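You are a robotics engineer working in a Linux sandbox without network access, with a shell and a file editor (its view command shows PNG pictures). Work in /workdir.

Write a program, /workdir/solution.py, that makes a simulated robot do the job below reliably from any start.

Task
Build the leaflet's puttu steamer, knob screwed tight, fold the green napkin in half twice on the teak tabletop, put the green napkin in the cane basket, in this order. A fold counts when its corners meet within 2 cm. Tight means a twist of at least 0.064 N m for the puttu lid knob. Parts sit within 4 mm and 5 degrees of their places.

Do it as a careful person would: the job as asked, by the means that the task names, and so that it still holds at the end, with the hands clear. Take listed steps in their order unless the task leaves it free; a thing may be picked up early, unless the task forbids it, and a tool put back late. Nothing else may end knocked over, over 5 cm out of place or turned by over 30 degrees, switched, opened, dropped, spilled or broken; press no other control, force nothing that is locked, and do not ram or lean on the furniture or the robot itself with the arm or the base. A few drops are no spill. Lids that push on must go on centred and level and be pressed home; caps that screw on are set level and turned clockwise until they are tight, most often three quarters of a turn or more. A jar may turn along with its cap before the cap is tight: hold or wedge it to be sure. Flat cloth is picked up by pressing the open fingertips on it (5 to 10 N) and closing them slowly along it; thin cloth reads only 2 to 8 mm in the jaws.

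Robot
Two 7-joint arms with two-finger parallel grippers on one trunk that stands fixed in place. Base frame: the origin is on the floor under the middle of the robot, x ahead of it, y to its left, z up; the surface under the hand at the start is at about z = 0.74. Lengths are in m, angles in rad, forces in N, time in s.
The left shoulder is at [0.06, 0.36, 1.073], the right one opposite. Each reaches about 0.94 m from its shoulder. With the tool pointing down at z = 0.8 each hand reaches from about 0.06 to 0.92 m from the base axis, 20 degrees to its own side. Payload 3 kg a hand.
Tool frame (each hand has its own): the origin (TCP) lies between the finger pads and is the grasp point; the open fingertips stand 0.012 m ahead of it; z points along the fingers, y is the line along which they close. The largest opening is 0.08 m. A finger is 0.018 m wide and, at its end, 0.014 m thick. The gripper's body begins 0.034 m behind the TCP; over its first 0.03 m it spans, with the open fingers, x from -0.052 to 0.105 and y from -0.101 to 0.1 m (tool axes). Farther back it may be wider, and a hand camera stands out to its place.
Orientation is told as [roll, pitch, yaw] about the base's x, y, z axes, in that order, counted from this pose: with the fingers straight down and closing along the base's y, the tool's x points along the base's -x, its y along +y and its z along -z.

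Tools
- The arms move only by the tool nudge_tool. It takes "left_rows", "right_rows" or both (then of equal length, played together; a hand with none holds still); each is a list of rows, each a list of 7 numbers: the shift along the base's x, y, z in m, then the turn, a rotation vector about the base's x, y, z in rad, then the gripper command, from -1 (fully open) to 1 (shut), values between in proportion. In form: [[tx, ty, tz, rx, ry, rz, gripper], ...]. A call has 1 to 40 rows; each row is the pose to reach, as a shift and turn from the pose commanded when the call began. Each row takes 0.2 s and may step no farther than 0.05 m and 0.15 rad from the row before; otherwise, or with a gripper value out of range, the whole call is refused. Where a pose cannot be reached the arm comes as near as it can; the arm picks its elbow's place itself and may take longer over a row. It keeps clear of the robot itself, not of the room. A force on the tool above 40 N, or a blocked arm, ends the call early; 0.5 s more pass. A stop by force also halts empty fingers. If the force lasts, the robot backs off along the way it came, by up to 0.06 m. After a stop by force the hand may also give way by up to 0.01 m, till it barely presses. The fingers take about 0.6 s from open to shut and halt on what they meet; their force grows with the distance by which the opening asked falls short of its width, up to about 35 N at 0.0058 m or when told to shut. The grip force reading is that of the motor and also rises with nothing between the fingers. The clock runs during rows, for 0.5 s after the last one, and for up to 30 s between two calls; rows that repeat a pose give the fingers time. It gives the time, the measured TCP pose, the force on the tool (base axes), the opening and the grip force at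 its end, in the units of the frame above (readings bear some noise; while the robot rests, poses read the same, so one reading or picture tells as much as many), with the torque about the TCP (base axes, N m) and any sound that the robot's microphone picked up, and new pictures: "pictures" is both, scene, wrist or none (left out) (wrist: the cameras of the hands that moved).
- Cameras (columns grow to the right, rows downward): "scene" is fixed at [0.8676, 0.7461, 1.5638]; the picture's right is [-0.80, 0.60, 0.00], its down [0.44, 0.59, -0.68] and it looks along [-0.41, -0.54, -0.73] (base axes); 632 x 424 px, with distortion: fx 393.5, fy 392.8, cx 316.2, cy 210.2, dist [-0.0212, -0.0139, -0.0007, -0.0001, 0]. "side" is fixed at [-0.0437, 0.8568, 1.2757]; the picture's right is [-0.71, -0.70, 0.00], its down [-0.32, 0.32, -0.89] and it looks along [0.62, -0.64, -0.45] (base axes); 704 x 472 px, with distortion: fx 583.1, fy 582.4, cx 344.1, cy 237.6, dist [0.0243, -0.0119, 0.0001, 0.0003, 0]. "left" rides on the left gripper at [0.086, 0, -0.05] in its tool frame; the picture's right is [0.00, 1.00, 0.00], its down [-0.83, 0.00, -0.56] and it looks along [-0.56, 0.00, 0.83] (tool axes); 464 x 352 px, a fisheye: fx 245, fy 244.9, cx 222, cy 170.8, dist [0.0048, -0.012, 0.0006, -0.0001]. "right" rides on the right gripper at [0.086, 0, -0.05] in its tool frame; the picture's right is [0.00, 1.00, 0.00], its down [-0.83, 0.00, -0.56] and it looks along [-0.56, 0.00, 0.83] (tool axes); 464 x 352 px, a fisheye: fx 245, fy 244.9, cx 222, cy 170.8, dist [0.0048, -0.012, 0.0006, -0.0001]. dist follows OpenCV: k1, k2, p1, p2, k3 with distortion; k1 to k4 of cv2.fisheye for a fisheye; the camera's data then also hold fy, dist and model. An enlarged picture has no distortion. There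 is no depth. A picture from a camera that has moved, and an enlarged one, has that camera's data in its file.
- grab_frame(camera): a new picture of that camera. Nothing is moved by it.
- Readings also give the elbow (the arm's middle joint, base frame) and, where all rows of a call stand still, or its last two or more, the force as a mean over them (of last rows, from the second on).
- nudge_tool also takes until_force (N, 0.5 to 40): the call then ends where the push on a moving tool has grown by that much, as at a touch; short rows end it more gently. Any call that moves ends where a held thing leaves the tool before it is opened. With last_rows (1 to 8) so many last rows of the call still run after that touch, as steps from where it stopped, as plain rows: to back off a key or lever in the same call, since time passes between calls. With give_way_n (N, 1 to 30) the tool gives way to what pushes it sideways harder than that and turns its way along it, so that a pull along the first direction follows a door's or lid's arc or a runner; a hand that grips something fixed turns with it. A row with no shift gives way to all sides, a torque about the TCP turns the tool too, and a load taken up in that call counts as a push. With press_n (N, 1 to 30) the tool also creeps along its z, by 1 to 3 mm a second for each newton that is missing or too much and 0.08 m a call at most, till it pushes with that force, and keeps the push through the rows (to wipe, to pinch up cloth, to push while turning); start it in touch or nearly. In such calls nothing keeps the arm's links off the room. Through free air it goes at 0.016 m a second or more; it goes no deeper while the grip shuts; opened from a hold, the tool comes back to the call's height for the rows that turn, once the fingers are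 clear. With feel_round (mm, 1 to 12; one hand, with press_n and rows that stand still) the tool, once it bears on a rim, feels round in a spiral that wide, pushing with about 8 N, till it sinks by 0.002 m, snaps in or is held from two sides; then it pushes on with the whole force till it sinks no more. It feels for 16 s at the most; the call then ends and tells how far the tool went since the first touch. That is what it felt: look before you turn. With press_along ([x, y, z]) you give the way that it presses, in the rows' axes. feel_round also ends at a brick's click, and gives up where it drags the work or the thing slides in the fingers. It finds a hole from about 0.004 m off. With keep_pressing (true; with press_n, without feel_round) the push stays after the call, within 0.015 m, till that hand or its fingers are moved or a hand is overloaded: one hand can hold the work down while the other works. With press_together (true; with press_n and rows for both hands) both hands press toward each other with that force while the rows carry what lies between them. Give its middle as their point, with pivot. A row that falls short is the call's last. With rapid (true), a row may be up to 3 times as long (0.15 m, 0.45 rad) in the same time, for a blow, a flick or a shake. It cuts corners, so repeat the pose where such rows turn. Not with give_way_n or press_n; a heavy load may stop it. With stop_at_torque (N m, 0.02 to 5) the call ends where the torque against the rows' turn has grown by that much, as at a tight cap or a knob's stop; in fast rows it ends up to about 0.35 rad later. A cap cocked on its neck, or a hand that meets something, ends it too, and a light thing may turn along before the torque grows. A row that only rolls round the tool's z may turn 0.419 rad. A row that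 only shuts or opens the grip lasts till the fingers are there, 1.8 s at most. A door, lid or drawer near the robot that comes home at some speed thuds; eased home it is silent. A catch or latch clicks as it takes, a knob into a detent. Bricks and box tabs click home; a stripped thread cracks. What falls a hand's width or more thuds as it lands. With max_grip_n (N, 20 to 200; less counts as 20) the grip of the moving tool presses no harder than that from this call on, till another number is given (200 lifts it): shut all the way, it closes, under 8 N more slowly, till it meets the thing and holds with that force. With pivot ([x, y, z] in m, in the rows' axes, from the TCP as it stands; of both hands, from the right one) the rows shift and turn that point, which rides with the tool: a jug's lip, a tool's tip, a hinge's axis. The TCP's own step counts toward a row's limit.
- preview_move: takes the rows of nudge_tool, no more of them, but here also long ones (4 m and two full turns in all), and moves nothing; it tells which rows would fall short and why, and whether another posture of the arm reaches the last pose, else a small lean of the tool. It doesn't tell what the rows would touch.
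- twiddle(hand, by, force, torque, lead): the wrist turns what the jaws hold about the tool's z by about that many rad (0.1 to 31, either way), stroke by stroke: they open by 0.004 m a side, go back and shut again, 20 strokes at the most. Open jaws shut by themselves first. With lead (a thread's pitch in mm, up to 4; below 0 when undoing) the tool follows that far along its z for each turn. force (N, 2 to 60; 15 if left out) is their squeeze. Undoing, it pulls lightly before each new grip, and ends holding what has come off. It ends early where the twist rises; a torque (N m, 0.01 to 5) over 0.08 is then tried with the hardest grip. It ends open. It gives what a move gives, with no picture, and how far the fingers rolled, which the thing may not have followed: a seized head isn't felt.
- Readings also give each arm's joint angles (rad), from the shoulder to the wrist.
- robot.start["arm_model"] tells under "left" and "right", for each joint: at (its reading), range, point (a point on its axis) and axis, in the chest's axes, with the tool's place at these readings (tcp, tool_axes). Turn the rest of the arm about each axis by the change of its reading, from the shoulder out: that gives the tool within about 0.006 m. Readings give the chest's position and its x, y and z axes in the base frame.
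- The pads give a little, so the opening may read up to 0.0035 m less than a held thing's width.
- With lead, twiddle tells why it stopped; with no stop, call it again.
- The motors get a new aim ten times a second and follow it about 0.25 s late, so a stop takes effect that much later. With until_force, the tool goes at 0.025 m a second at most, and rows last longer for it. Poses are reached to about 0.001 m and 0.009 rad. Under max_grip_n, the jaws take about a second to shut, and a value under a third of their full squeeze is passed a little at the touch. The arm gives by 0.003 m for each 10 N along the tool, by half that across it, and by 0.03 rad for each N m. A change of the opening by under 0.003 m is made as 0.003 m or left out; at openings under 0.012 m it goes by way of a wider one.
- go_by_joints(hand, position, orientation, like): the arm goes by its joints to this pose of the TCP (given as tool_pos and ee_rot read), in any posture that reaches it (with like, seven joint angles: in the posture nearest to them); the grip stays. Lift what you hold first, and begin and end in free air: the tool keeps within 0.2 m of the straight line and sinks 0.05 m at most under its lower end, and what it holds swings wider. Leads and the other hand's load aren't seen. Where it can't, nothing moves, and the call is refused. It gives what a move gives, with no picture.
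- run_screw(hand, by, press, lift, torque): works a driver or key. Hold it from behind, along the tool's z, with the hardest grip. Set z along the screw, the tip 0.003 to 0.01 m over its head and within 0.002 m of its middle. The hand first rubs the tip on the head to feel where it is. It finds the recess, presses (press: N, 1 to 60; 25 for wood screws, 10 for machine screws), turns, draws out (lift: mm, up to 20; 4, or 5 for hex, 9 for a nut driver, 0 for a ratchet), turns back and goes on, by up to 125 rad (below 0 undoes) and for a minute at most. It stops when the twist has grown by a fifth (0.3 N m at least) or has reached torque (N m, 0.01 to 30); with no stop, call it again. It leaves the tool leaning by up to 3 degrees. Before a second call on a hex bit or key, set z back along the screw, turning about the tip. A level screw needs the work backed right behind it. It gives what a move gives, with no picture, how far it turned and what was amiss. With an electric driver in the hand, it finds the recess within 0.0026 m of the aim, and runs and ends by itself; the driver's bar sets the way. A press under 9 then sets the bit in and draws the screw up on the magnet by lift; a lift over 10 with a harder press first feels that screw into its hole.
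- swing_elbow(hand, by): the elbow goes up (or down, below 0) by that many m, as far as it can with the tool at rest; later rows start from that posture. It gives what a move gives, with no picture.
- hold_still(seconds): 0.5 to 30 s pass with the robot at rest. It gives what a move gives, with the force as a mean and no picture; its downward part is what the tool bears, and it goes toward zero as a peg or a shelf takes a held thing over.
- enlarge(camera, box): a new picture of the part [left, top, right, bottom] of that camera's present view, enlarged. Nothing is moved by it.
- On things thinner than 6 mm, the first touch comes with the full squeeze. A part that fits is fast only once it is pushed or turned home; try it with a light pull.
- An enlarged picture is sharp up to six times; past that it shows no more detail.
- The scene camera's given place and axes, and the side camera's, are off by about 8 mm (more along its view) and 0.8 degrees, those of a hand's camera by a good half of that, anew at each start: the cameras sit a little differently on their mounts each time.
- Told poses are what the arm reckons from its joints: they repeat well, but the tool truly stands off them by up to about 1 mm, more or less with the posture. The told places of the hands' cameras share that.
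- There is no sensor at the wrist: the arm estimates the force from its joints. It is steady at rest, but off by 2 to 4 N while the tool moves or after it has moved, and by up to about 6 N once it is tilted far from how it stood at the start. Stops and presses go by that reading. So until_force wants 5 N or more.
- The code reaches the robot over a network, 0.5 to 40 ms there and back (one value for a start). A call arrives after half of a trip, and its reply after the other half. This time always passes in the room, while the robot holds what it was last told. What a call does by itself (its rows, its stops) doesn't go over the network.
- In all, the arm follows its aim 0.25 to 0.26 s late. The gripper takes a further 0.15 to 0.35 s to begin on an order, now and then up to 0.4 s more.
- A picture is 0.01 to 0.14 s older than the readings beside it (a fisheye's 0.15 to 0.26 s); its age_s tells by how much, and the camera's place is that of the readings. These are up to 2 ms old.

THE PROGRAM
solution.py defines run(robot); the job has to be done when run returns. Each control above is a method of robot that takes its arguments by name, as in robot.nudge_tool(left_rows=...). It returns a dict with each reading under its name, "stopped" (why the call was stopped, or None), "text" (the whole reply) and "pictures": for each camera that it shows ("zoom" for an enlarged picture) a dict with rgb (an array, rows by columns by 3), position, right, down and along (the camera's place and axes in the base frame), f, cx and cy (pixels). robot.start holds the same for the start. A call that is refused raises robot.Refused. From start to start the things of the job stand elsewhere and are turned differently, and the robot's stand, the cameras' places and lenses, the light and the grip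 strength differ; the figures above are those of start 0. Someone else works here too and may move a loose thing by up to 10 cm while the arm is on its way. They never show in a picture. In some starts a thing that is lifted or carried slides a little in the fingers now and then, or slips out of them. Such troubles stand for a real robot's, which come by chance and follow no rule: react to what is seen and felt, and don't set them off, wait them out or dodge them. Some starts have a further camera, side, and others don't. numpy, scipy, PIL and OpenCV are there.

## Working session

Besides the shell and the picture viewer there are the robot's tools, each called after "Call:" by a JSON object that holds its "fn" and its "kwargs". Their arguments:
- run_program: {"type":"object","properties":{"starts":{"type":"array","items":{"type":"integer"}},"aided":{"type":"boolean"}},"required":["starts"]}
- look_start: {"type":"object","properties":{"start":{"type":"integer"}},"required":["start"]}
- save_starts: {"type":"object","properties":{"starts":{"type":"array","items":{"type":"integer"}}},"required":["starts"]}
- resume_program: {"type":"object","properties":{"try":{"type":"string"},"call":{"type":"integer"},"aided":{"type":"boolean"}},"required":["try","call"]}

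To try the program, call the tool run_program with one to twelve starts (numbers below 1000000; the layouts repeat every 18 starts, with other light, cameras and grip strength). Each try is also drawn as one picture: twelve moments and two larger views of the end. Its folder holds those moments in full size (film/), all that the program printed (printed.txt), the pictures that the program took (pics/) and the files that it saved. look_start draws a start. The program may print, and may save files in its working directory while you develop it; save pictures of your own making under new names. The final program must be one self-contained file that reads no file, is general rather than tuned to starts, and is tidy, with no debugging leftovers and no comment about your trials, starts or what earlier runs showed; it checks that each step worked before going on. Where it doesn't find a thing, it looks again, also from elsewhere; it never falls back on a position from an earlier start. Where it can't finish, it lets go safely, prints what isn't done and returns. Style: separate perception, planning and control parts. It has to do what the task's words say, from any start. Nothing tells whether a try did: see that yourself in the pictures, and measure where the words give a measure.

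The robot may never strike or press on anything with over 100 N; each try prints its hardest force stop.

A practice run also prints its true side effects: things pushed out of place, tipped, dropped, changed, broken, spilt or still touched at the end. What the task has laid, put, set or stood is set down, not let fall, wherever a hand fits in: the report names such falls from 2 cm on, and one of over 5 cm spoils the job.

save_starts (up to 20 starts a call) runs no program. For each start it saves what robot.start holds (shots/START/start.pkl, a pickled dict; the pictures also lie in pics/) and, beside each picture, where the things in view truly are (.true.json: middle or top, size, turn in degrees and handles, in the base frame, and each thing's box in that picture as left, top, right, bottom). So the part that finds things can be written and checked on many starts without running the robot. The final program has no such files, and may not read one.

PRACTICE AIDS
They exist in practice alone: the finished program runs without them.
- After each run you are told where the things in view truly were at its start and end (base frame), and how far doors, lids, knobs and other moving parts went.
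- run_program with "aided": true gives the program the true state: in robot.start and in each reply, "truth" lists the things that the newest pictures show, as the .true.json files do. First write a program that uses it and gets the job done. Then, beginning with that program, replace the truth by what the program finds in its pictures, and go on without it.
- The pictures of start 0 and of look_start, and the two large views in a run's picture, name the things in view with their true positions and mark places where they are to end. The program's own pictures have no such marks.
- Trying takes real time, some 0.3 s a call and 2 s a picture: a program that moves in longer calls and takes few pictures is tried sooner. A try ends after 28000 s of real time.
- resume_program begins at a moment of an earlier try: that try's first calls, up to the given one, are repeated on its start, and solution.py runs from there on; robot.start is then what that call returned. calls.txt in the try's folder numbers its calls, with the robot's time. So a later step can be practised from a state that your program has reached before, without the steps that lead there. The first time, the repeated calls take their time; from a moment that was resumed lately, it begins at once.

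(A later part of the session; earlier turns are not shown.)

```bash
cd /workdir; cat tmp/e_c2.py; cat tmp/e_f1.py; cat tmp/a_common.py; cat src/64_steamer.py
```

```text
def corners(): return np.array(TRUTH['green napkin']['own_corners'])
def snap(F,name=None):
    r=F.rig.call('grab_frame',camera='scene'); return corners()
def wrist(F,name):
    for h in HANDS: cv2.imwrite(name+h[0]+'.png',F.rig.call('grab_frame',camera=h)['pictures'][h]['rgb'][:,:,::-1])
_pinch2=Folder.pinch
def pinch2(F,C):
    H=C.hang; g=F.rig; SH['C']=C
    if H.length>.2: return _pinch2(F,C)
    E=H.edge.inverse(); c0=E@snap(F); order=np.lexsort((np.sign(c0[:,1]),np.sign(c0[:,0]))); SH['order']=order
    mm=lambda x:np.round(1000*x).astype(int).tolist()
    log('   order',order,'x',mm(c0[order,0]),'y',mm(c0[order,1]),'splay',SPLAY[0])
    picks=C.picks
    def st(tag):
        c=E@snap(F); log('   ',tag,'dx',mm((c-c0)[order,0]),'dy',mm((c-c0)[order,1]),*['| %s w %.1f z %.1f F %.1f T %.2f'%(h[0],1000*g.width(h),1000*(g.pose(h).p[2]-picks[h].p[2]),g.force(h)[2],np.array(g.readings[h+'_wrist_torque'])@H.edge.R[:,1]) for h in picks])
    g.glide({h:[p.raised(.004)] for h,p in picks.items()},speed=.12)
    g.jaws(picks,*[H.opening]*4,press_n=PINCH_FORCE); st('down')
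    o=np.linspace(H.opening,.014,int(H.opening/.009)+3*H.pinned)[1:]
    for part in ([o[:1],o[1:2],o[2:4],[*o[4:],0.,0.]] if not H.pinned else [[*o,0.,0.]]):
        F.work_jaws(picks,part,H.edge.R[:,0]*H.pinned,press_n=PINCH_FORCE); st('%2.0f'%(1000*part[-1]))
        if len(part)==2: wrist(F,SH['name']+'_p')
    for _ in range(3):
        if max(map(g.width,picks))>MOST_CLOTH: g.jaws(picks,0.,0.)
    if not F.holding(picks): raise StepFailed('a pinch came up empty')
Folder.pinch=pinch2
_desc=Carry.descent
_follow=Rig.follow
def follow(g,paths,**k):
    C=SH.get('C'); fold=C is not None and C.hang.length<.2
    if C is not None and not fold and k.get('rest')==1 and SH['var']=='B':
        a=C.lay.end.R[:,0]; paths={h:[*p[:-2],p[-2].shifted(a*.016),p[-2].shifted(a*.016-UP*.011),p[-1]] for h,p in paths.items()}
    r=_follow(g,paths,**k)
    if fold and k.get('rest') in(1,4):
        F=SH['F']; c=snap(F); mid=(g.pose('left').p+g.pose('right').p)/2; E=frame(mid,heading(C.lay.end.R[:,0])).inverse(); c=np.round(1000*(E@c)[SH['order']]).astype(int)
        log('    hang' if k['rest']==4 else '    laid','x',c[:,0].tolist(),'y',c[:,1].tolist(),'z',c[:,2].tolist(),'w',[g.width(h) for h in HANDS])
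        if k['rest']==4: wrist(F,SH['name']+'_h')
    return r
Rig.follow=follow
_let=Folder.let_go
def let_go(F,hands,ahead):
    C=SH.pop('C',None); g=F.rig
    if C is not None and C.hang.length>.2 and norm(ahead):
        log('  release',SH['var'],'held',[int(np.argmin(norm(snap(F)-g.pose(h).p))) for h in hands])
        if SH['var']=='C':
            g.jaws(hands,0.,0.,0.,press_n=4); F.work_jaws(hands,(.012,.02,.028,.036,.044,.044),ahead,press_n=4)
            g.follow({h:[g.pose(h).raised(.05)] for h in hands},speed=.1); g.opening.update({h:FULL_OPENING for h in hands})
            g.follow({h:[g.pose(h).shifted(.04*level(g.pose(h).R[:,0])+UP*.08)] for h in hands}); SH['var']='A'; return
        SH['var']='B' if SH['var']=='A' else 'C'
    _let(F,hands,ahead)
Folder.let_go=let_go
_f2=plan_second_fold; _f1=plan_first_fold
def with_splay(f):
    def g(*a):
        SPLAY[0]=SH['splay']; C=f(*a)
        if C is None and SPLAY[0]==0: SPLAY[0]=.2; C=f(*a)
        return C
    return g
plan_second_fold=with_splay(_f2); plan_stowing=with_splay(plan_stowing)
_ps=plan_spreading
def plan_spreading(*a): SPLAY[0]=.2; return _ps(*a)
@guarded
def run(P):
    n=seed(P); SH['var']='ABC'[n%3]; SH['splay']=0. if n%2 else .2
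    short_survey(P); move_pot(P)
    F=SH['F']=Folder(P)
    _imp=F.improve
    def improve(N):
        if SH.get('two'): raise SystemError('enough')
        _imp(N)
    F.improve=improve
    for i in range(11):
        if i>=8 and F.folds==0: break
        try:
            if F.advance(): log('STOWED',dists()[1]); return
        except StepFailed as e: print(e)
        if F.folds==2: SH['two']=1
        elif SH.get('two'): return
    F.look()
@guarded
def run(P):
    import traceback
    KEEP[0]=False
    P.survey(); log('mount',P.mount.error*1000,'front',P.room.front)
    for S in PARTS: tcheck('survey',S,P.room.parts.get(S))
    B=Builder(P)
    try: B.build(); log('BUILT t',P.rig.readings['time'],'#%d'%P.rig.ncall)
    except Exception: log(traceback.format_exc())
    F=Folder(P); F.fold_and_stow(); log('STOWED',dists()[1])
def tcheck(tag,S,q):
    t=TRUTH.get(NAMES[S])
    if t and q is not None: log('  ',tag,S.name,'err',np.round(1000*(q@vec(.0245*(S is CUP),0,S.height/2)-t['centre']),1),'tilt %.0f/%d'%(np.degrees(angle_between(q.axis,UP)),t['tilt']),'true',t['centre'],t['yaw'])
    else: log('  ',tag,S.name,'NONE',t and t['centre'])
CNT=[0]; KEEP=[True]
_lr=Pilot.look
def _lk(P,*a,**k):
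    v=_lr(P,*a,**k); CNT[0]+=1
    if KEEP[0]: keep('v%02d'%CNT[0],v)
    return v
Pilot.look=_lk
_insp=Pilot.inspect
def inspect(P,S,q):
    n=CNT[0]; r=_insp(P,S,q); tcheck('inspect v%d-%d #%d t%s'%(n+1,CNT[0],P.rig.ncall,P.rig.readings['time']),S,r); return r
Pilot.inspect=inspect
_low=Builder.lower
def lower(B,goal):
    h=_low(B,goal); log('   lower',B.grip.part.name,'h %.1f'%(1000*h),'dxy',np.round(1000*(B.tool.p-goal.p)[:2],1),'w',B.rig.width('left'),'F',B.rig.force('left')); tcheck('held',B.grip.part,B.room.parts[B.grip.part]); return h
Builder.lower=lower
_cl=Builder.close
def close(B,g):
    try: _cl(B,g)
    finally: log('   close',g.part.name,'pitch %.1f'%g.pitch,B.rig.width('left'),g.width)
Builder.close=close
_add=Builder.add
def add(B,S):
    _add(B,S); B.pilot.picture(); log('ADDED',S.name,'#%d'%B.rig.ncall,'t',B.rig.readings['time'],'real %.0f'%(time.time()-T0),'foot',B.foot); tlog('on',*[x for x in B.stack+[S] if NAMES[x] in TRUTH])
Builder.add=add
_sc=Builder.screw
def screw(B,a,n):
    z=B.tool.p[2]; y=[TRUTH[NAMES[S]]['yaw'] for S in (KNOB,LID,CUP)]; _sc(B,a,n); log('   screw %.1f sunk %.1f'%(n,1000*(z-B.tool.p[2])),'yaws',y,[TRUTH[NAMES[S]]['yaw'] for S in (KNOB,LID,CUP)],'T',B.rig.readings['left_wrist_torque'])
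Builder.screw=screw
def print(*a): log('PRINT',*a); builtins.print(*a)
# ---------------------------------------------------------------------------
# Control: the steamer
# ---------------------------------------------------------------------------

TOUCH_FORCE = 6
SEAT_TOLERANCE = 0.0035
THREAD_TURNS, THREAD_PITCH = 3, 0.001
ROLL_SPEED = 0.7
MOST_REGRIPS, MOST_MISHAPS = 6, 14


class Builder:
    """Stacks the parts on one upright axis.

    Each part is drawn onto the tool's axis by two grips a quarter turn apart; the height at which it then comes
    to rest on the stack tells whether it is in its seat.
    """

    def __init__(self, pilot):
        self.pilot, self.rig, self.room = pilot, pilot.rig, pilot.room
        self.stack, self.foot, self.grip, self.last_setting = [], None, None, None

    @property
    def tool(self):
        return self.rig.pose(BUILDER)

    @property
    def joints(self):
        return self.rig.joints(BUILDER)

    def locate(self, part):
        return settled(self.room, part, self.pilot.locate(part))

    def is_holding(self):
        width = self.rig.width(BUILDER)
        return self.grip is not None and width > 0.0005 and abs(width - self.grip.width) < (0.0025 if self.grip.part is KNOB else 0.005)

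    def check_hold(self):
        if not self.is_holding():
            raise StepFailed(f"the {self.grip.part.name} is not in the fingers")

    def creep(self, goal):
        """Move slowly to the goal; tells whether a touch ended the move."""
        return bool(self.rig.follow({BUILDER: [goal]}, speed=0.022, until_force=TOUCH_FORCE)["stopped"])

    def press(self, force, rows=4):
        return self.rig.play({BUILDER: [(self.tool, self.rig.opening[BUILDER])] * rows}, press_n=force)

    def close(self, grip):
        self.grip = grip
        self.rig.jaws([BUILDER], grip.asked, grip.asked)
        if not self.is_holding():
            self.rig.jaws([BUILDER], grip.asked, grip.asked)
        self.check_hold()

    def open(self, opening):
        self.rig.jaws([BUILDER], opening, opening)
        self.grip = None

    def withdraw(self):
        """Open the fingers, draw them off and open them wide."""
        if self.grip is not None:
            self.open(self.grip.ready if self.grip.asked else min(self.grip.ready, self.grip.width + 0.014))
        self.rig.follow({BUILDER: [backed(self.tool)]}, speed=0.12)
        self.rig.opening[BUILDER] = FULL_OPENING
        self.rig.follow({BUILDER: [self.pilot.space().lifted(BUILDER, self.tool, self.tool.p[2] + 0.02)]}, speed=0.04)

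    def grasp(self, grip, pose):
        """Bring the fingers round the part that has this pose, and close them."""
        goal = pose @ grip.tool
        self.pilot.travel(BUILDER, backed(goal))
        self.open(grip.ready)
        self.rig.move(BUILDER, backed(goal, 0.04), within=0.001, speed=0.1)
        if self.creep(goal) and norm(self.tool.p - goal.p) > 0.004:
            raise StepFailed(f"the fingers ran into something on the way to the {grip.part.name}")
        self.close(grip)

    def bob(self):
        """Lift the held part off its support and stand it there again, so that it follows the fingers."""
        start = self.tool
        self.rig.follow({BUILDER: [start.raised(0.003), start]}, speed=0.01)

    def grasp_centred(self, first, second, pose):
        self.grasp(first, pose)
        self.bob()
        self.open(first.ready)
        self.rig.move(BUILDER, Pose(self.tool.p, (pose @ second.tool).R), within=0.0006, spin=ROLL_SPEED)
        self.close(second)

    def carry(self, path):
        part = self.grip.part
        try:
            self.rig.move(BUILDER, path[0], speed=0.06)
            self.check_hold()
            self.rig.move(BUILDER, *path[1:], within=0.001, speed=0.16, spin=ROLL_SPEED)
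        finally:
            self.room.parts[part] = self.tool @ self.grip.tool.inverse()
        self.check_hold()

    def lower(self, goal):
        """Lower the held part till it bears; gives the tool's height over the goal."""
        if not self.creep(goal.raised(0.012)):
            self.rig.move(BUILDER, goal.raised(0.011), within=0.0004, speed=0.02)
        for _ in range(2):
            touched = self.rig.follow({BUILDER: [goal.raised(-0.012)]}, speed=0.012, until_force=TOUCH_FORCE)["stopped"]
            if not touched or self.tool.p[2] < goal.p[2] + 0.006:
                break
        if touched:
            self.press(TOUCH_FORCE, 3)
        self.check_hold()
        self.room.parts[self.grip.part] = self.tool @ self.grip.tool.inverse()
        return self.tool.p[2] - goal.p[2]

    def set_down(self, goal, path):
        self.carry(path)
        self.lower(goal)
        self.withdraw()

    def clear_hand(self):
        """After a mishap: set down what is still held, on a free spot or else right below, and take the hand away."""
        if self.is_holding():
            try:
                transfer = plan_setting_down(self.pilot.space([self.grip.part]), self.grip, self.tool)
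                if transfer:
                    return self.set_down(*transfer)
            except StepFailed as trouble:
                print(f"Setting a part down: {trouble}.")
        if self.is_holding():
            self.creep(Pose(at_height(self.tool.p, TABLE), self.tool.R))
        self.withdraw()

    def relocate(self, part, pose, spots=None):
        grip, transfer = plan_relocation(self.pilot.space([part]), part, pose, self.joints, spots)
        self.grasp(grip, pose)
        self.set_down(*transfer)

    def take(self, part):
        """End up holding the part upright and on the tool's axis."""
        for _ in range(MOST_REGRIPS):
            pose = self.locate(part)
            grips = stands_firm(self.room, part, pose) and plan_centring(self.pilot.space([part]), part, pose, self.joints)
            if grips:
                return self.grasp_centred(*grips, pose)
            self.relocate(part, pose)
        raise StepFailed(f"the {part.name} could not be stood upright")

    def note_axis(self, point):
        """Take the steamer's axis to run through the point."""
        self.foot = at_height(point, self.room.floor(point))
        for part in self.stack:
            self.room.parts[part] = frame(self.foot + UP * SEAT_HEIGHTS[part], heading(self.room.parts[part].R[:, 0]))

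    def check_stack(self):
        """See how much of the steamer stands, and where."""
        while self.stack:
            top = CUP if self.stack[-1] is SIEVE else self.stack[-1]
            pose = self.pilot.locate(top)
            in_seat = angle_between(pose.axis, UP) < 0.2 and abs(self.room.rise(pose.p) - SEAT_HEIGHTS[top]) < 0.012
            if in_seat and (top is not POT or stands_firm(self.room, POT, pose)):
                return self.note_axis(pose @ (UP * top.body.rims[0, 1]))
            del self.stack[self.stack.index(top):]

    def stand_pot(self):
        self.relocate(POT, self.locate(POT), [building_site(self.pilot.space([POT]))])
        self.stack = [POT]
        self.check_stack()

    def snap_cup(self):
        """Press the cup home, held as it is and then, if need be, with shut fingers on its floor."""
        snapped = "snap" in self.press(30, 7)["text"]
        if not snapped:
            self.press(TOUCH_FORCE)
            self.open(0.0)
            self.creep(self.tool.raised(-0.022))
            snapped = "snap" in self.press(30, 9)["text"]
        self.press(TOUCH_FORCE)
        if not snapped:
            raise StepFailed("the cup did not click onto the nozzle")

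    def roll(self, point, angle, push=None):
        """Turn the tool at a point of the steamer's axis, anticlockwise for an angle above 0; pushing, it keeps its own height."""
        count = int(abs(angle) / 2.6) + 1
        start = heading(-self.tool.R[:, 0])
        for share in np.arange(1, count + 1) / count:
            axes = pointing_down(start + share * angle)
            if push is None:
                self.rig.move(BUILDER, Pose(point, axes), within=0.0012, spin=ROLL_SPEED)
            elif self.rig.follow({BUILDER: [Pose(at_height(point, self.tool.p[2]), axes)]}, spin=ROLL_SPEED, press_n=push)["stopped"]:
                raise StepFailed("the hand was stopped while it turned the knob")

    def screw(self, axis, angle):
        """Turn the held knob down by the angle, stroke by stroke; the push keeps the lid from turning along."""
        arm, grip = self.rig.arms[BUILDER], self.grip
        while angle > 0.05:
            if self.joints[6] - arm.low[6] - 0.3 < min(angle, 1.0):
                point = at_height(axis, self.tool.p[2])
                self.open(grip.width + 0.012)
                self.rig.move(BUILDER, self.tool.raised(0.003))
                self.roll(point, min(arm.high[6] - 0.3 - self.joints[6], angle))
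                self.close(grip)
            stroke = min(self.joints[6] - arm.low[6] - 0.3, angle)
            angle -= stroke
            self.roll(axis, -stroke, 15 if angle < 2 else 8)

    def tighten_knob(self, axis):
        """Screw the knob down till the cup turns along, which under the push takes well over the twist asked for."""
        grip, start = self.grip, self.tool.p[2]
        self.screw(axis, 2 * np.pi * THREAD_TURNS + 1.0)
        for _ in range(3):
            end, before = self.tool, self.room.parts[CUP]
            self.withdraw()
            views = self.pilot.look_round(np.array([before @ (UP * 0.05)]), 0.11, (0.24, 0.28), (1.0, 0.85, 1.15), 2)
            self.room.parts[CUP] = with_handle(CUP, before, views)
            if angle_between(self.room.parts[CUP].R[:, 0], before.R[:, 0]) > 0.3:
                return
            self.grasp(grip, Pose(at_height(axis, end.p[2]), end.R) @ grip.tool.inverse())
            self.screw(axis, 4.0)
        sunk = start - self.tool.p[2]
        self.withdraw()
        if sunk < 0.7 * THREAD_TURNS * THREAD_PITCH:
            raise StepFailed("the knob does not screw down")

    def seat(self, goal):
        """Lower the held part into its seat, feeling round for it if the part comes to rest on a rim."""
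        height = self.lower(goal)
        if SEAT_TOLERANCE < height < 0.012:
            self.rig.play({BUILDER: [(self.tool, self.grip.asked)] * 3}, press_n=8, feel_round=4)
            self.press(TOUCH_FORCE, 3)
            height = self.tool.p[2] - goal.p[2]
            self.note_axis(self.tool.p)
        self.check_hold()
        if abs(height) > SEAT_TOLERANCE:
            raise StepFailed(f"the {self.grip.part.name} came to rest {1000 * height:.0f} mm off the height of its seat")

    def add(self, part):
        self.take(part)
        goals = settings(self.grip, self.foot + UP * (SEAT_HEIGHTS[part] + {CUP: 0.001, KNOB: THREAD_TURNS * THREAD_PITCH}.get(part, 0.0)))
        space = self.pilot.space([part])
        transfer = part is KNOB and plan_transfer(space, self.grip, self.tool, [Pose(goals[0].p, self.last_setting.R)])
        transfer = transfer or plan_transfer(space, self.grip, self.tool, goals)
        if not transfer:
            raise StepFailed(f"there is no way to carry the {part.name} to the steamer")
        self.last_setting, path = transfer
        self.carry(path)
        self.seat(self.last_setting)
        if part is KNOB:
            self.tighten_knob(self.tool.p)
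        else:
            if part is CUP:
                self.snap_cup()
            self.withdraw()
        self.stack.append(part)

    def recover(self, part):
        """Get the part off the steamer, and see how much of that still stands."""
        self.clear_hand()
        pose = self.pilot.locate(part)
        if self.room.rise(pose.p) > 0.06:
            self.relocate(part, pose)
        self.check_stack()

    def build(self):
        mishaps, troubled = 0, None
        while len(self.stack) < len(PARTS):
            part = troubled or PARTS[len(self.stack)]
            try:
                if troubled:
                    self.recover(part)
                    troubled = None
                elif part is POT:
                    self.stand_pot()
                else:
                    self.add(part)
            except StepFailed as trouble:
                print(f"Building the steamer: {trouble}.")
                mishaps, troubled = mishaps + 1, part
                if mishaps > MOST_MISHAPS:
                    self.clear_hand()
                    raise
```

```bash
cd /workdir; cat src/24_room.py; cat dev/fake.py
```

```text
# ---------------------------------------------------------------------------
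# Perception: the table and what stands on it
# ---------------------------------------------------------------------------

@dataclass
class Room:
    """The table's front edge (x), its ends (y), and where the things on it are. Walls rise at its back and its right end."""
    front: float = 0.24
    ends: tuple = (-0.56, 1.0)
    board: Pose = None
    basket: Pose = None
    leaflet: Pose = None
    napkin: np.ndarray = field(default_factory=lambda: np.empty((0, 3)))
    parts: dict = field(default_factory=dict)

    def on_board(self, points, margin=0.0):
        return np.zeros(points.shape[:-1], bool) if self.board is None else BOARD.covers(self.board.inverse() @ points, margin)

    def in_basket(self, points, margin=0.0):
        return np.zeros(points.shape[:-1], bool) if self.basket is None else BASKET.covers(self.basket.inverse() @ points, margin)

    def floor(self, points):
        """The height of what a thing would stand on."""
        return TABLE + BOARD.size[2] * self.on_board(points) + BASKET_FLOOR * self.in_basket(points)

    def near_board_edge(self, point, distance):
        return bool(self.on_board(point, distance) and not self.on_board(point, -distance))

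    def rise(self, point):
        return point[2] - self.floor(point)

    def to_walls(self, points):
        """The distance to the nearest of the walls and the shelf."""
        x, y, z = np.moveaxis(points, -1, 0)
        return np.min([self.front + TABLE_DEPTH - x, y - self.ends[0], np.maximum(self.front + SHELF_SETBACK - x, SHELF_UNDERSIDE - z)], axis=0)

    def leaflet_points(self):
        x, y = (grid.ravel() for grid in np.meshgrid(np.linspace(0, 1, 45), np.linspace(-0.5, 0.5, 36)))
        return self.leaflet @ np.c_[LEAFLET_DEPTH * x, LEAFLET_WIDTH * y, LEAFLET_HEIGHT * (1 - np.abs(2 * x - 1))]

    def obstacles(self, without=()):
        """Points on everything that stands up from the table."""
        clouds = [pose @ part.surface for part, pose in self.parts.items() if part not in without] + [np.empty((0, 3))]
        if self.basket is not None:
            clouds.append(self.basket @ subdivided(BASKET.corners, 0.006)[0])
        if self.leaflet is not None:
            clouds.append(self.leaflet_points())
        return np.concatenate(clouds)

    def is_open_table(self, points, margin=0.0):
        """Whether the points lie over the table and before the leaflet."""
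        inside = (points[..., 0] > self.front + margin) & (points[..., 1] > self.ends[0] + margin) & (points[..., 1] < self.ends[1] - margin)
        if self.leaflet is None:
            return inside
        local = self.leaflet.inverse() @ points
        return inside & ((local[..., 0] < -margin) | (np.abs(local[..., 1]) > LEAFLET_WIDTH / 2 + margin))


def colour_cast(view):
    """How far the camera shows the teak, which fills most of the picture, off its true colour."""
    colours = view.raw_colours[(view.hidden == 0) & (view.raw_colours[..., WARMTH] > LEAST_WARMTH)]
    return (np.median(colours, axis=0) - TEAK) * (0, 1, 1)


def whole_table(view, height=TABLE):
    return Plan(view, (0.1, -1.0), (1.1, 1.1), height, 0.002)


def find_slab(slab, view, least, most):
    """The pose of the board or the basket: the patch of warm colour with a yellowness between least and most."""
    plan = whole_table(view, TABLE + slab.size[2])
    yellowness = cv2.GaussianBlur(plan.yellowness, (0, 0), 1.5)
    mask = plan.seen & (plan.warmth > LEAST_WARMTH) & (least < yellowness) & (yellowness < most)
    mask = largest_patch(plan.morph(plan.morph(mask, cv2.MORPH_OPEN, 0.014), cv2.MORPH_CLOSE, 0.02))
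    if mask.sum() * plan.step ** 2 < 0.35 * slab.size[0] * slab.size[1]:
        raise StepFailed(f"the {slab.name} is not in sight")
    pose = bounding_rectangle(plan.outline(mask))[0]
    return fit({slab: Pose(at_height(pose.p, TABLE), pose.R)}, [view], (0.03, 0.02, 0.012, 0.008, 0.005))[slab]


def find_board(view):
    return find_slab(BOARD, view, 0.34, 2.0)


def find_basket(view):
    return find_slab(BASKET, view, 0.09, 0.34)


def find_leaflet(plan, front, ends):
    """The middle of the leaflet's front foot, with x toward its back."""
    x, y = plan.grid[..., 0], plan.grid[..., 1]
    pale = plan.seen & (plan.warmth < LEAST_WARMTH) & (plan.yellowness < 0.2)
    pale &= (x > front + 0.3) & (x < front + 0.7) & (y > ends[0]) & (y < ends[1] - 0.02)
    mask = largest_patch(plan.morph(pale, cv2.MORPH_OPEN, 0.03))
    if mask.sum() * plan.step ** 2 < 0.012:
        return None
    hull = cv2.convexHull((1000 * plan.outline(mask)[:, :2]).astype(np.float32))
    corners = np.pad(cv2.approxPolyDP(hull, 8, True)[:, 0] / 1000, ((0, 0), (0, 1)), constant_values=TABLE)
    feet = [(a, b) for a, b in zip(corners, np.roll(corners, 1, axis=0)) if unit(b - a)[1] > 0.9]
    if not feet:
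        return None
    first, last = max(feet, key=lambda foot: norm(foot[1] - foot[0]))
    foot = Pose(first, turn(UP * (heading(last - first) - np.pi / 2)))
    local = foot.inverse() @ plan.grid[plan.morph(pale, cv2.MORPH_OPEN, 0.006) & plan.morph(mask, cv2.MORPH_DILATE, 0.06)]
    ends = local[local[:, 0] < 0.012, 1]
    inner_end = ends.min() + LEAFLET_WIDTH / 2 if abs(first[1]) < abs(last[1]) else ends.max() - LEAFLET_WIDTH / 2
    return Pose(foot @ vec(0, inner_end, 0), foot.R)


def find_room(view):
    plan = whole_table(view)
    top = largest_patch(plan.morph(plan.seen & (plan.warmth > 0.8 * LEAST_WARMTH), cv2.MORPH_OPEN, 0.01))
    if top.mean() < 0.1:
        raise StepFailed("the table is not in sight")
    columns = top.sum(axis=0) * plan.step > 0.1
    front = plan.low[0] + plan.step * np.percentile(top.argmax(axis=0)[columns], 30)
    ends = tuple(plan.grid[0, columns, 1][[0, -1]])
    return Room(front, ends, find_board(view), find_basket(view), find_leaflet(plan, front, ends))


# ---------------------------------------------------------------------------
# Perception: finding the steamer's parts
# ---------------------------------------------------------------------------

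GOOD_MATCH, LEAST_MATCH = 0.5, 0.33


def greyness(view, known):
    """How grey each pixel is, as against the warm wood and board; half of it where one of the known point clouds shows."""
    weight = np.ones(view.rgb.shape[:2], np.float32)
    for points in known:
        cv2.fillConvexPoly(weight, cv2.convexHull(view.project(points).clip(-9999, 9999).astype(np.int32)), 0.5)
    return weight * np.clip((LEAST_WARMTH + 0.1 - view.colours[..., WARMTH]) / 0.2, 0, 1) * (view.colours[..., YELLOWNESS] < 0.25)


class Shades:
    """Tells how grey places look in some views."""

    def __init__(self, views, room, others):
        known = [at @ part.body.surface for part, at in others if room.rise(at.p) < 0.05]
        known += [room.napkin] * (len(room.napkin) > 0) + ([] if room.leaflet is None else [room.leaflet_points()])
        self.views, self.greys, self.others = views, [greyness(view, known) for view in views], others
        x, y = np.meshgrid(np.arange(room.front, room.front + 0.65, 0.004), np.arange(*room.ends, 0.004))
        spots = np.c_[x.ravel(), y.ravel(), np.zeros(x.size)]
        spots = spots[room.is_open_table(spots)]
        self.spots = spots + np.outer(room.floor(spots), UP)
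        self.grey_spots = functools.cache(self.grey_spots)

    def mean(self, pixels):
        """The mean greyness of rows of pixels, given for each view, and the number of views that see them."""
        seen = np.array([view.sees(at) for view, at in zip(self.views, pixels)])
        values = np.array([sample(grey, at) for grey, at in zip(self.greys, pixels)])
        return (values * seen).sum(axis=(0, 2)) / (seen.sum(axis=(0, 2)) + 0.1), seen.mean(axis=2).sum(axis=0)

    def of(self, points):
        return self.mean([view.project(points) for view in self.views])

    def around(self, points, radius):
        """The mean greyness of circles round the points that face the cameras."""
        circle = ring(radius, 0, 16)[:, :2]
        return self.mean([view.project(points)[:, None] + view.pixels_per_metre(points)[:, None, None] * circle for view in self.views])[0]

    def grey_spots(self, rise):
        """The places, so far over the floor and outside the other parts, that look grey."""
        centres = self.spots + UP * rise
        grey, seen = self.of(centres[:, None])
        centres = centres[(grey > 0.45) & (seen > len(self.views) / 2)]
        for part, at in self.others:
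            centres = centres[~part.contains(at.inverse() @ centres, 0.008)]
        return centres


def tipped(tilt, count):
    return [turn(toward(angle) * tilt) for angle in np.arange(count) * 2 * np.pi / count]


def likely_poses(part, shades, turns, count, base=0.0):
    """The poses with these turns, resting so far over the floor, at which the part's main rim best parts grey from warm colour."""
    radius, height = part.body.rims[0]
    found = []
    for R in turns:
        centres = shades.grey_spots(round(base + (R @ (UP * height))[2] - (part.body.surface @ R.T)[:, 2].min(), 3))
        inner, outer = (shades.of(centres[:, None] + ring(r, 0, 16) @ R.T)[0] for r in (radius - 0.004, radius + 0.005))
        found += [(inner[i] - 0.7 * outer[i], centres[i], R) for i in np.argsort(0.7 * outer - inner)[:200]]
    chosen = []
    for _, centre, R in sorted(found, key=lambda entry: -entry[0]):
        if all(norm(centre - pose @ (UP * height)) > radius / 2 or angle_between(R[:, 2], pose.axis) > 0.4 for pose in chosen):
            chosen.append(Pose(centre - R @ (UP * height), R))
        if len(chosen) == count:
            break
    return chosen


def likely_knobs(shades, room):
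    """The knob at the one small grey blob that stands free, turned in all the ways that it can rest there."""
    centres = shades.grey_spots(0.011)
    marks = shades.around(centres, 0.004) / 2 + shades.around(centres, 0.009) / 2 - shades.around(centres, 0.019)
    for part, at in shades.others:
        marks -= np.mean([part.hides(at.inverse() @ centres, at.inverse() @ view.told.p) for view in shades.views], axis=0)
    if not len(marks) or marks.max() < 0.5:
        return []
    centre = centres[(marks > marks.max() - 0.1) & (norm(centres - centres[np.argmax(marks)]) < 0.012)].mean(axis=0)
    turns = [np.eye(3), *tipped(np.pi / 2, 16)[:8], *tipped(0.6, 6) * room.near_board_edge(centre, 0.016)]
    return [Pose(centre - R @ (UP * KNOB.height / 2), R) for R in turns]


def with_handle(part, pose, views):
    """The pose turned about the part's axis to where its handle is, a dark bar between lighter things."""
    if part.handle is None:
        return pose
    poses = [pose @ Pose(np.zeros(3), turn(UP * angle)) for angle in np.arange(120) * np.pi / 60]
    rods = np.array([at @ HANDLE_FRAME @ np.outer(np.linspace(0.052, 0.088, 8), UP) for at in poses])
    darkness = []
    for view in views:
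        pixels = view.project(rods)
        colours = sample(view.colours, pixels)
        shade = colours[..., BRIGHTNESS] + 2 * colours[..., WARMTH].clip(0, LEAST_WARMTH + 0.2)
        darkness.append(((np.median(shade) - shade) * view.sees(pixels)).mean(axis=1))
    ridge = darkness - np.maximum(np.roll(darkness, 5, axis=1), np.roll(darkness, -5, axis=1))
    return poses[np.argmax((darkness + 3 * ridge.clip(0)).mean(axis=0))]


def refine(part, pose, views, others=()):
    """The pose that fits the pictures best near the given one, and how well it fits."""
    bare = replace(part, handle=None)
    spread = LEVEL if part is KNOB and abs(pose.axis[2] - round(pose.axis[2])) < 0.01 else FREE
    pose = fit({bare: pose}, views, ROUGH[2 * (part is KNOB):], spread, others)[bare]
    pose = fit({part: with_handle(part, pose, views)}, views, FINE, spread, others)[part]
    if part is KNOB:
        return pose, np.mean([agreement(part, fit({part: pose}, [view], FINE[1:], NUDGE, others)[part], [view], others) for view in views])
    return pose, agreement(part, pose, views, others)


def guesses(part, shades, room):
    """Groups of poses that the part may have, the likelier groups first."""
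    if part is KNOB:
        yield likely_knobs(shades, room)
        return
    if part in room.parts:
        known = room.parts[part]
        yield [known]
        if room.rise(known.p) > 0.05:
            yield likely_poses(part, shades, [np.eye(3)], 3, room.rise(known.p))
    yield likely_poses(part, shades, [np.eye(3)], 3) + likely_poses(part, shades, tipped(0.3, 8), 2)
    yield likely_poses(part, shades, [turn(vec(np.pi, 0, 0)), *tipped(part.side_tilt, 20)], 24)


def find_part(part, views, room):
    """The part's pose, or None where the views do not show it."""
    others = [(known, pose) for known, pose in room.parts.items() if known is not part]
    best, best_match = None, LEAST_MATCH * (part is not KNOB)
    for group in guesses(part, Shades(views, room, others), room):
        for guess in group:
            pose, match = refine(part, guess, views, others)
            lowest, expected = ((at @ part.surface)[:, 2].min() for at in (pose, guess))
            if match > best_match and lowest > TABLE - 0.008 and abs(lowest - expected) < 0.018:
                best, best_match = pose, match
        if best_match > GOOD_MATCH:
            break
    return best


def right_way_up(knob, views):
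    """The knob's pose with the hole in its foot; None where no view faces either of its ends."""
    ends = (knob, knob @ Pose(UP * KNOB.height, turn(vec(np.pi, 0, 0))))
    facing = np.array([[unit(end.p - view.told.p) @ end.axis for view in views] for end in ends])
    if facing.max() < 0.6:
        return None
    shown = np.argmax(facing.max(axis=1))
    middles = np.array(list(itertools.product(*[np.linspace(-0.002, 0.002, 5)] * 2, [0])))
    darkest = []
    for view in itertools.compress(views, facing[shown] >= 0.6):
        hole, face = (sample(view.colours[..., BRIGHTNESS], view.project(ends[shown] @ (middles[:, None] + ring(r, 0, 16)))) for r in (0.0015, 0.005))
        darkest.append((np.percentile(face, 30, axis=1) - hole.mean(axis=1)).max())
    return ends[shown if np.mean(darkest) > 0.12 else 1 - shown]


# kinematic stand-in for dry runs (needs the solution's names in scope)
import pickle
class Fake:
    class Refused(Exception): pass
    def __init__(s,n):
        s.start=pickle.load(open(f'/workdir/shots/{n}/start.pkl','rb')); s.g=Rig.__new__(Rig); s.r=dict(s.start); s.g.readings=s.r
        chest=Pose(np.array(s.r["chest position"]),np.array(s.r["chest axes"]).T); s.arms={h:ArmModel(s.start['arm_model'][h],chest) for h in HANDS}; s.held=lambda h,o:max(o,.002)
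    def put(s,h,q):
        s.r[h+'_tool_pos']=q.p.tolist(); s.r[h+'_ee_rot']=Rotation.from_matrix(q.R@FINGERS_DOWN).as_euler('xyz').tolist(); s.r[h+'_joint angles']=s.arms[h].solve([q])[0][0].tolist()
    def reply(s,dt,stop=None):
        s.r['time']=round(s.r['time']+dt,1); return {k:v for k,v in s.r.items() if k not in('pictures','arm_model','truth')}|{'stopped':stop,'text':'','pictures':s.start['pictures']}
    def nudge_tool(s,**k):
        for h in HANDS:
            if h+'_rows' not in k: continue
            a=np.array(k[h+'_rows']); p=np.r_[np.zeros((1,7)),a]; assert 1<=len(a)<=40 and np.abs(a[:,6]).max()<=1
            if norm(np.diff(p[:,:3],axis=0)).max()>.05: raise s.Refused('step too long')
            Rs=Rotation.from_rotvec(p[:,3:6])
            if (Rs[1:]*Rs[:-1].inv()).magnitude().max()>(.15 if norm(p[:,:5]).max()>.02 else .23): raise s.Refused('turn too long')
            s.put(h,s.g.pose(h).nudged(a[-1,:6])); s.r[h+'_grip_width']=s.held(h,(1-a[-1,6])*.04)
        return s.reply(.2*len(a)+.5,'stopped in row 1 (left hand): the force on the tool changed by as much as was asked' if 'until_force' in k else None)
    def go_by_joints(s,hand,position,orientation,like):
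        s.put(hand,Pose(np.array(position),Rotation.from_euler('xyz',orientation).as_matrix()@FINGERS_DOWN)); return s.reply(2.5)
    def hold_still(s,seconds): return s.reply(seconds+.5)
    def grab_frame(s,camera): return s.reply(0)
    def enlarge(s,camera,box): r=s.reply(0); r['pictures']={'zoom':s.start['pictures'][camera]}; return r
```

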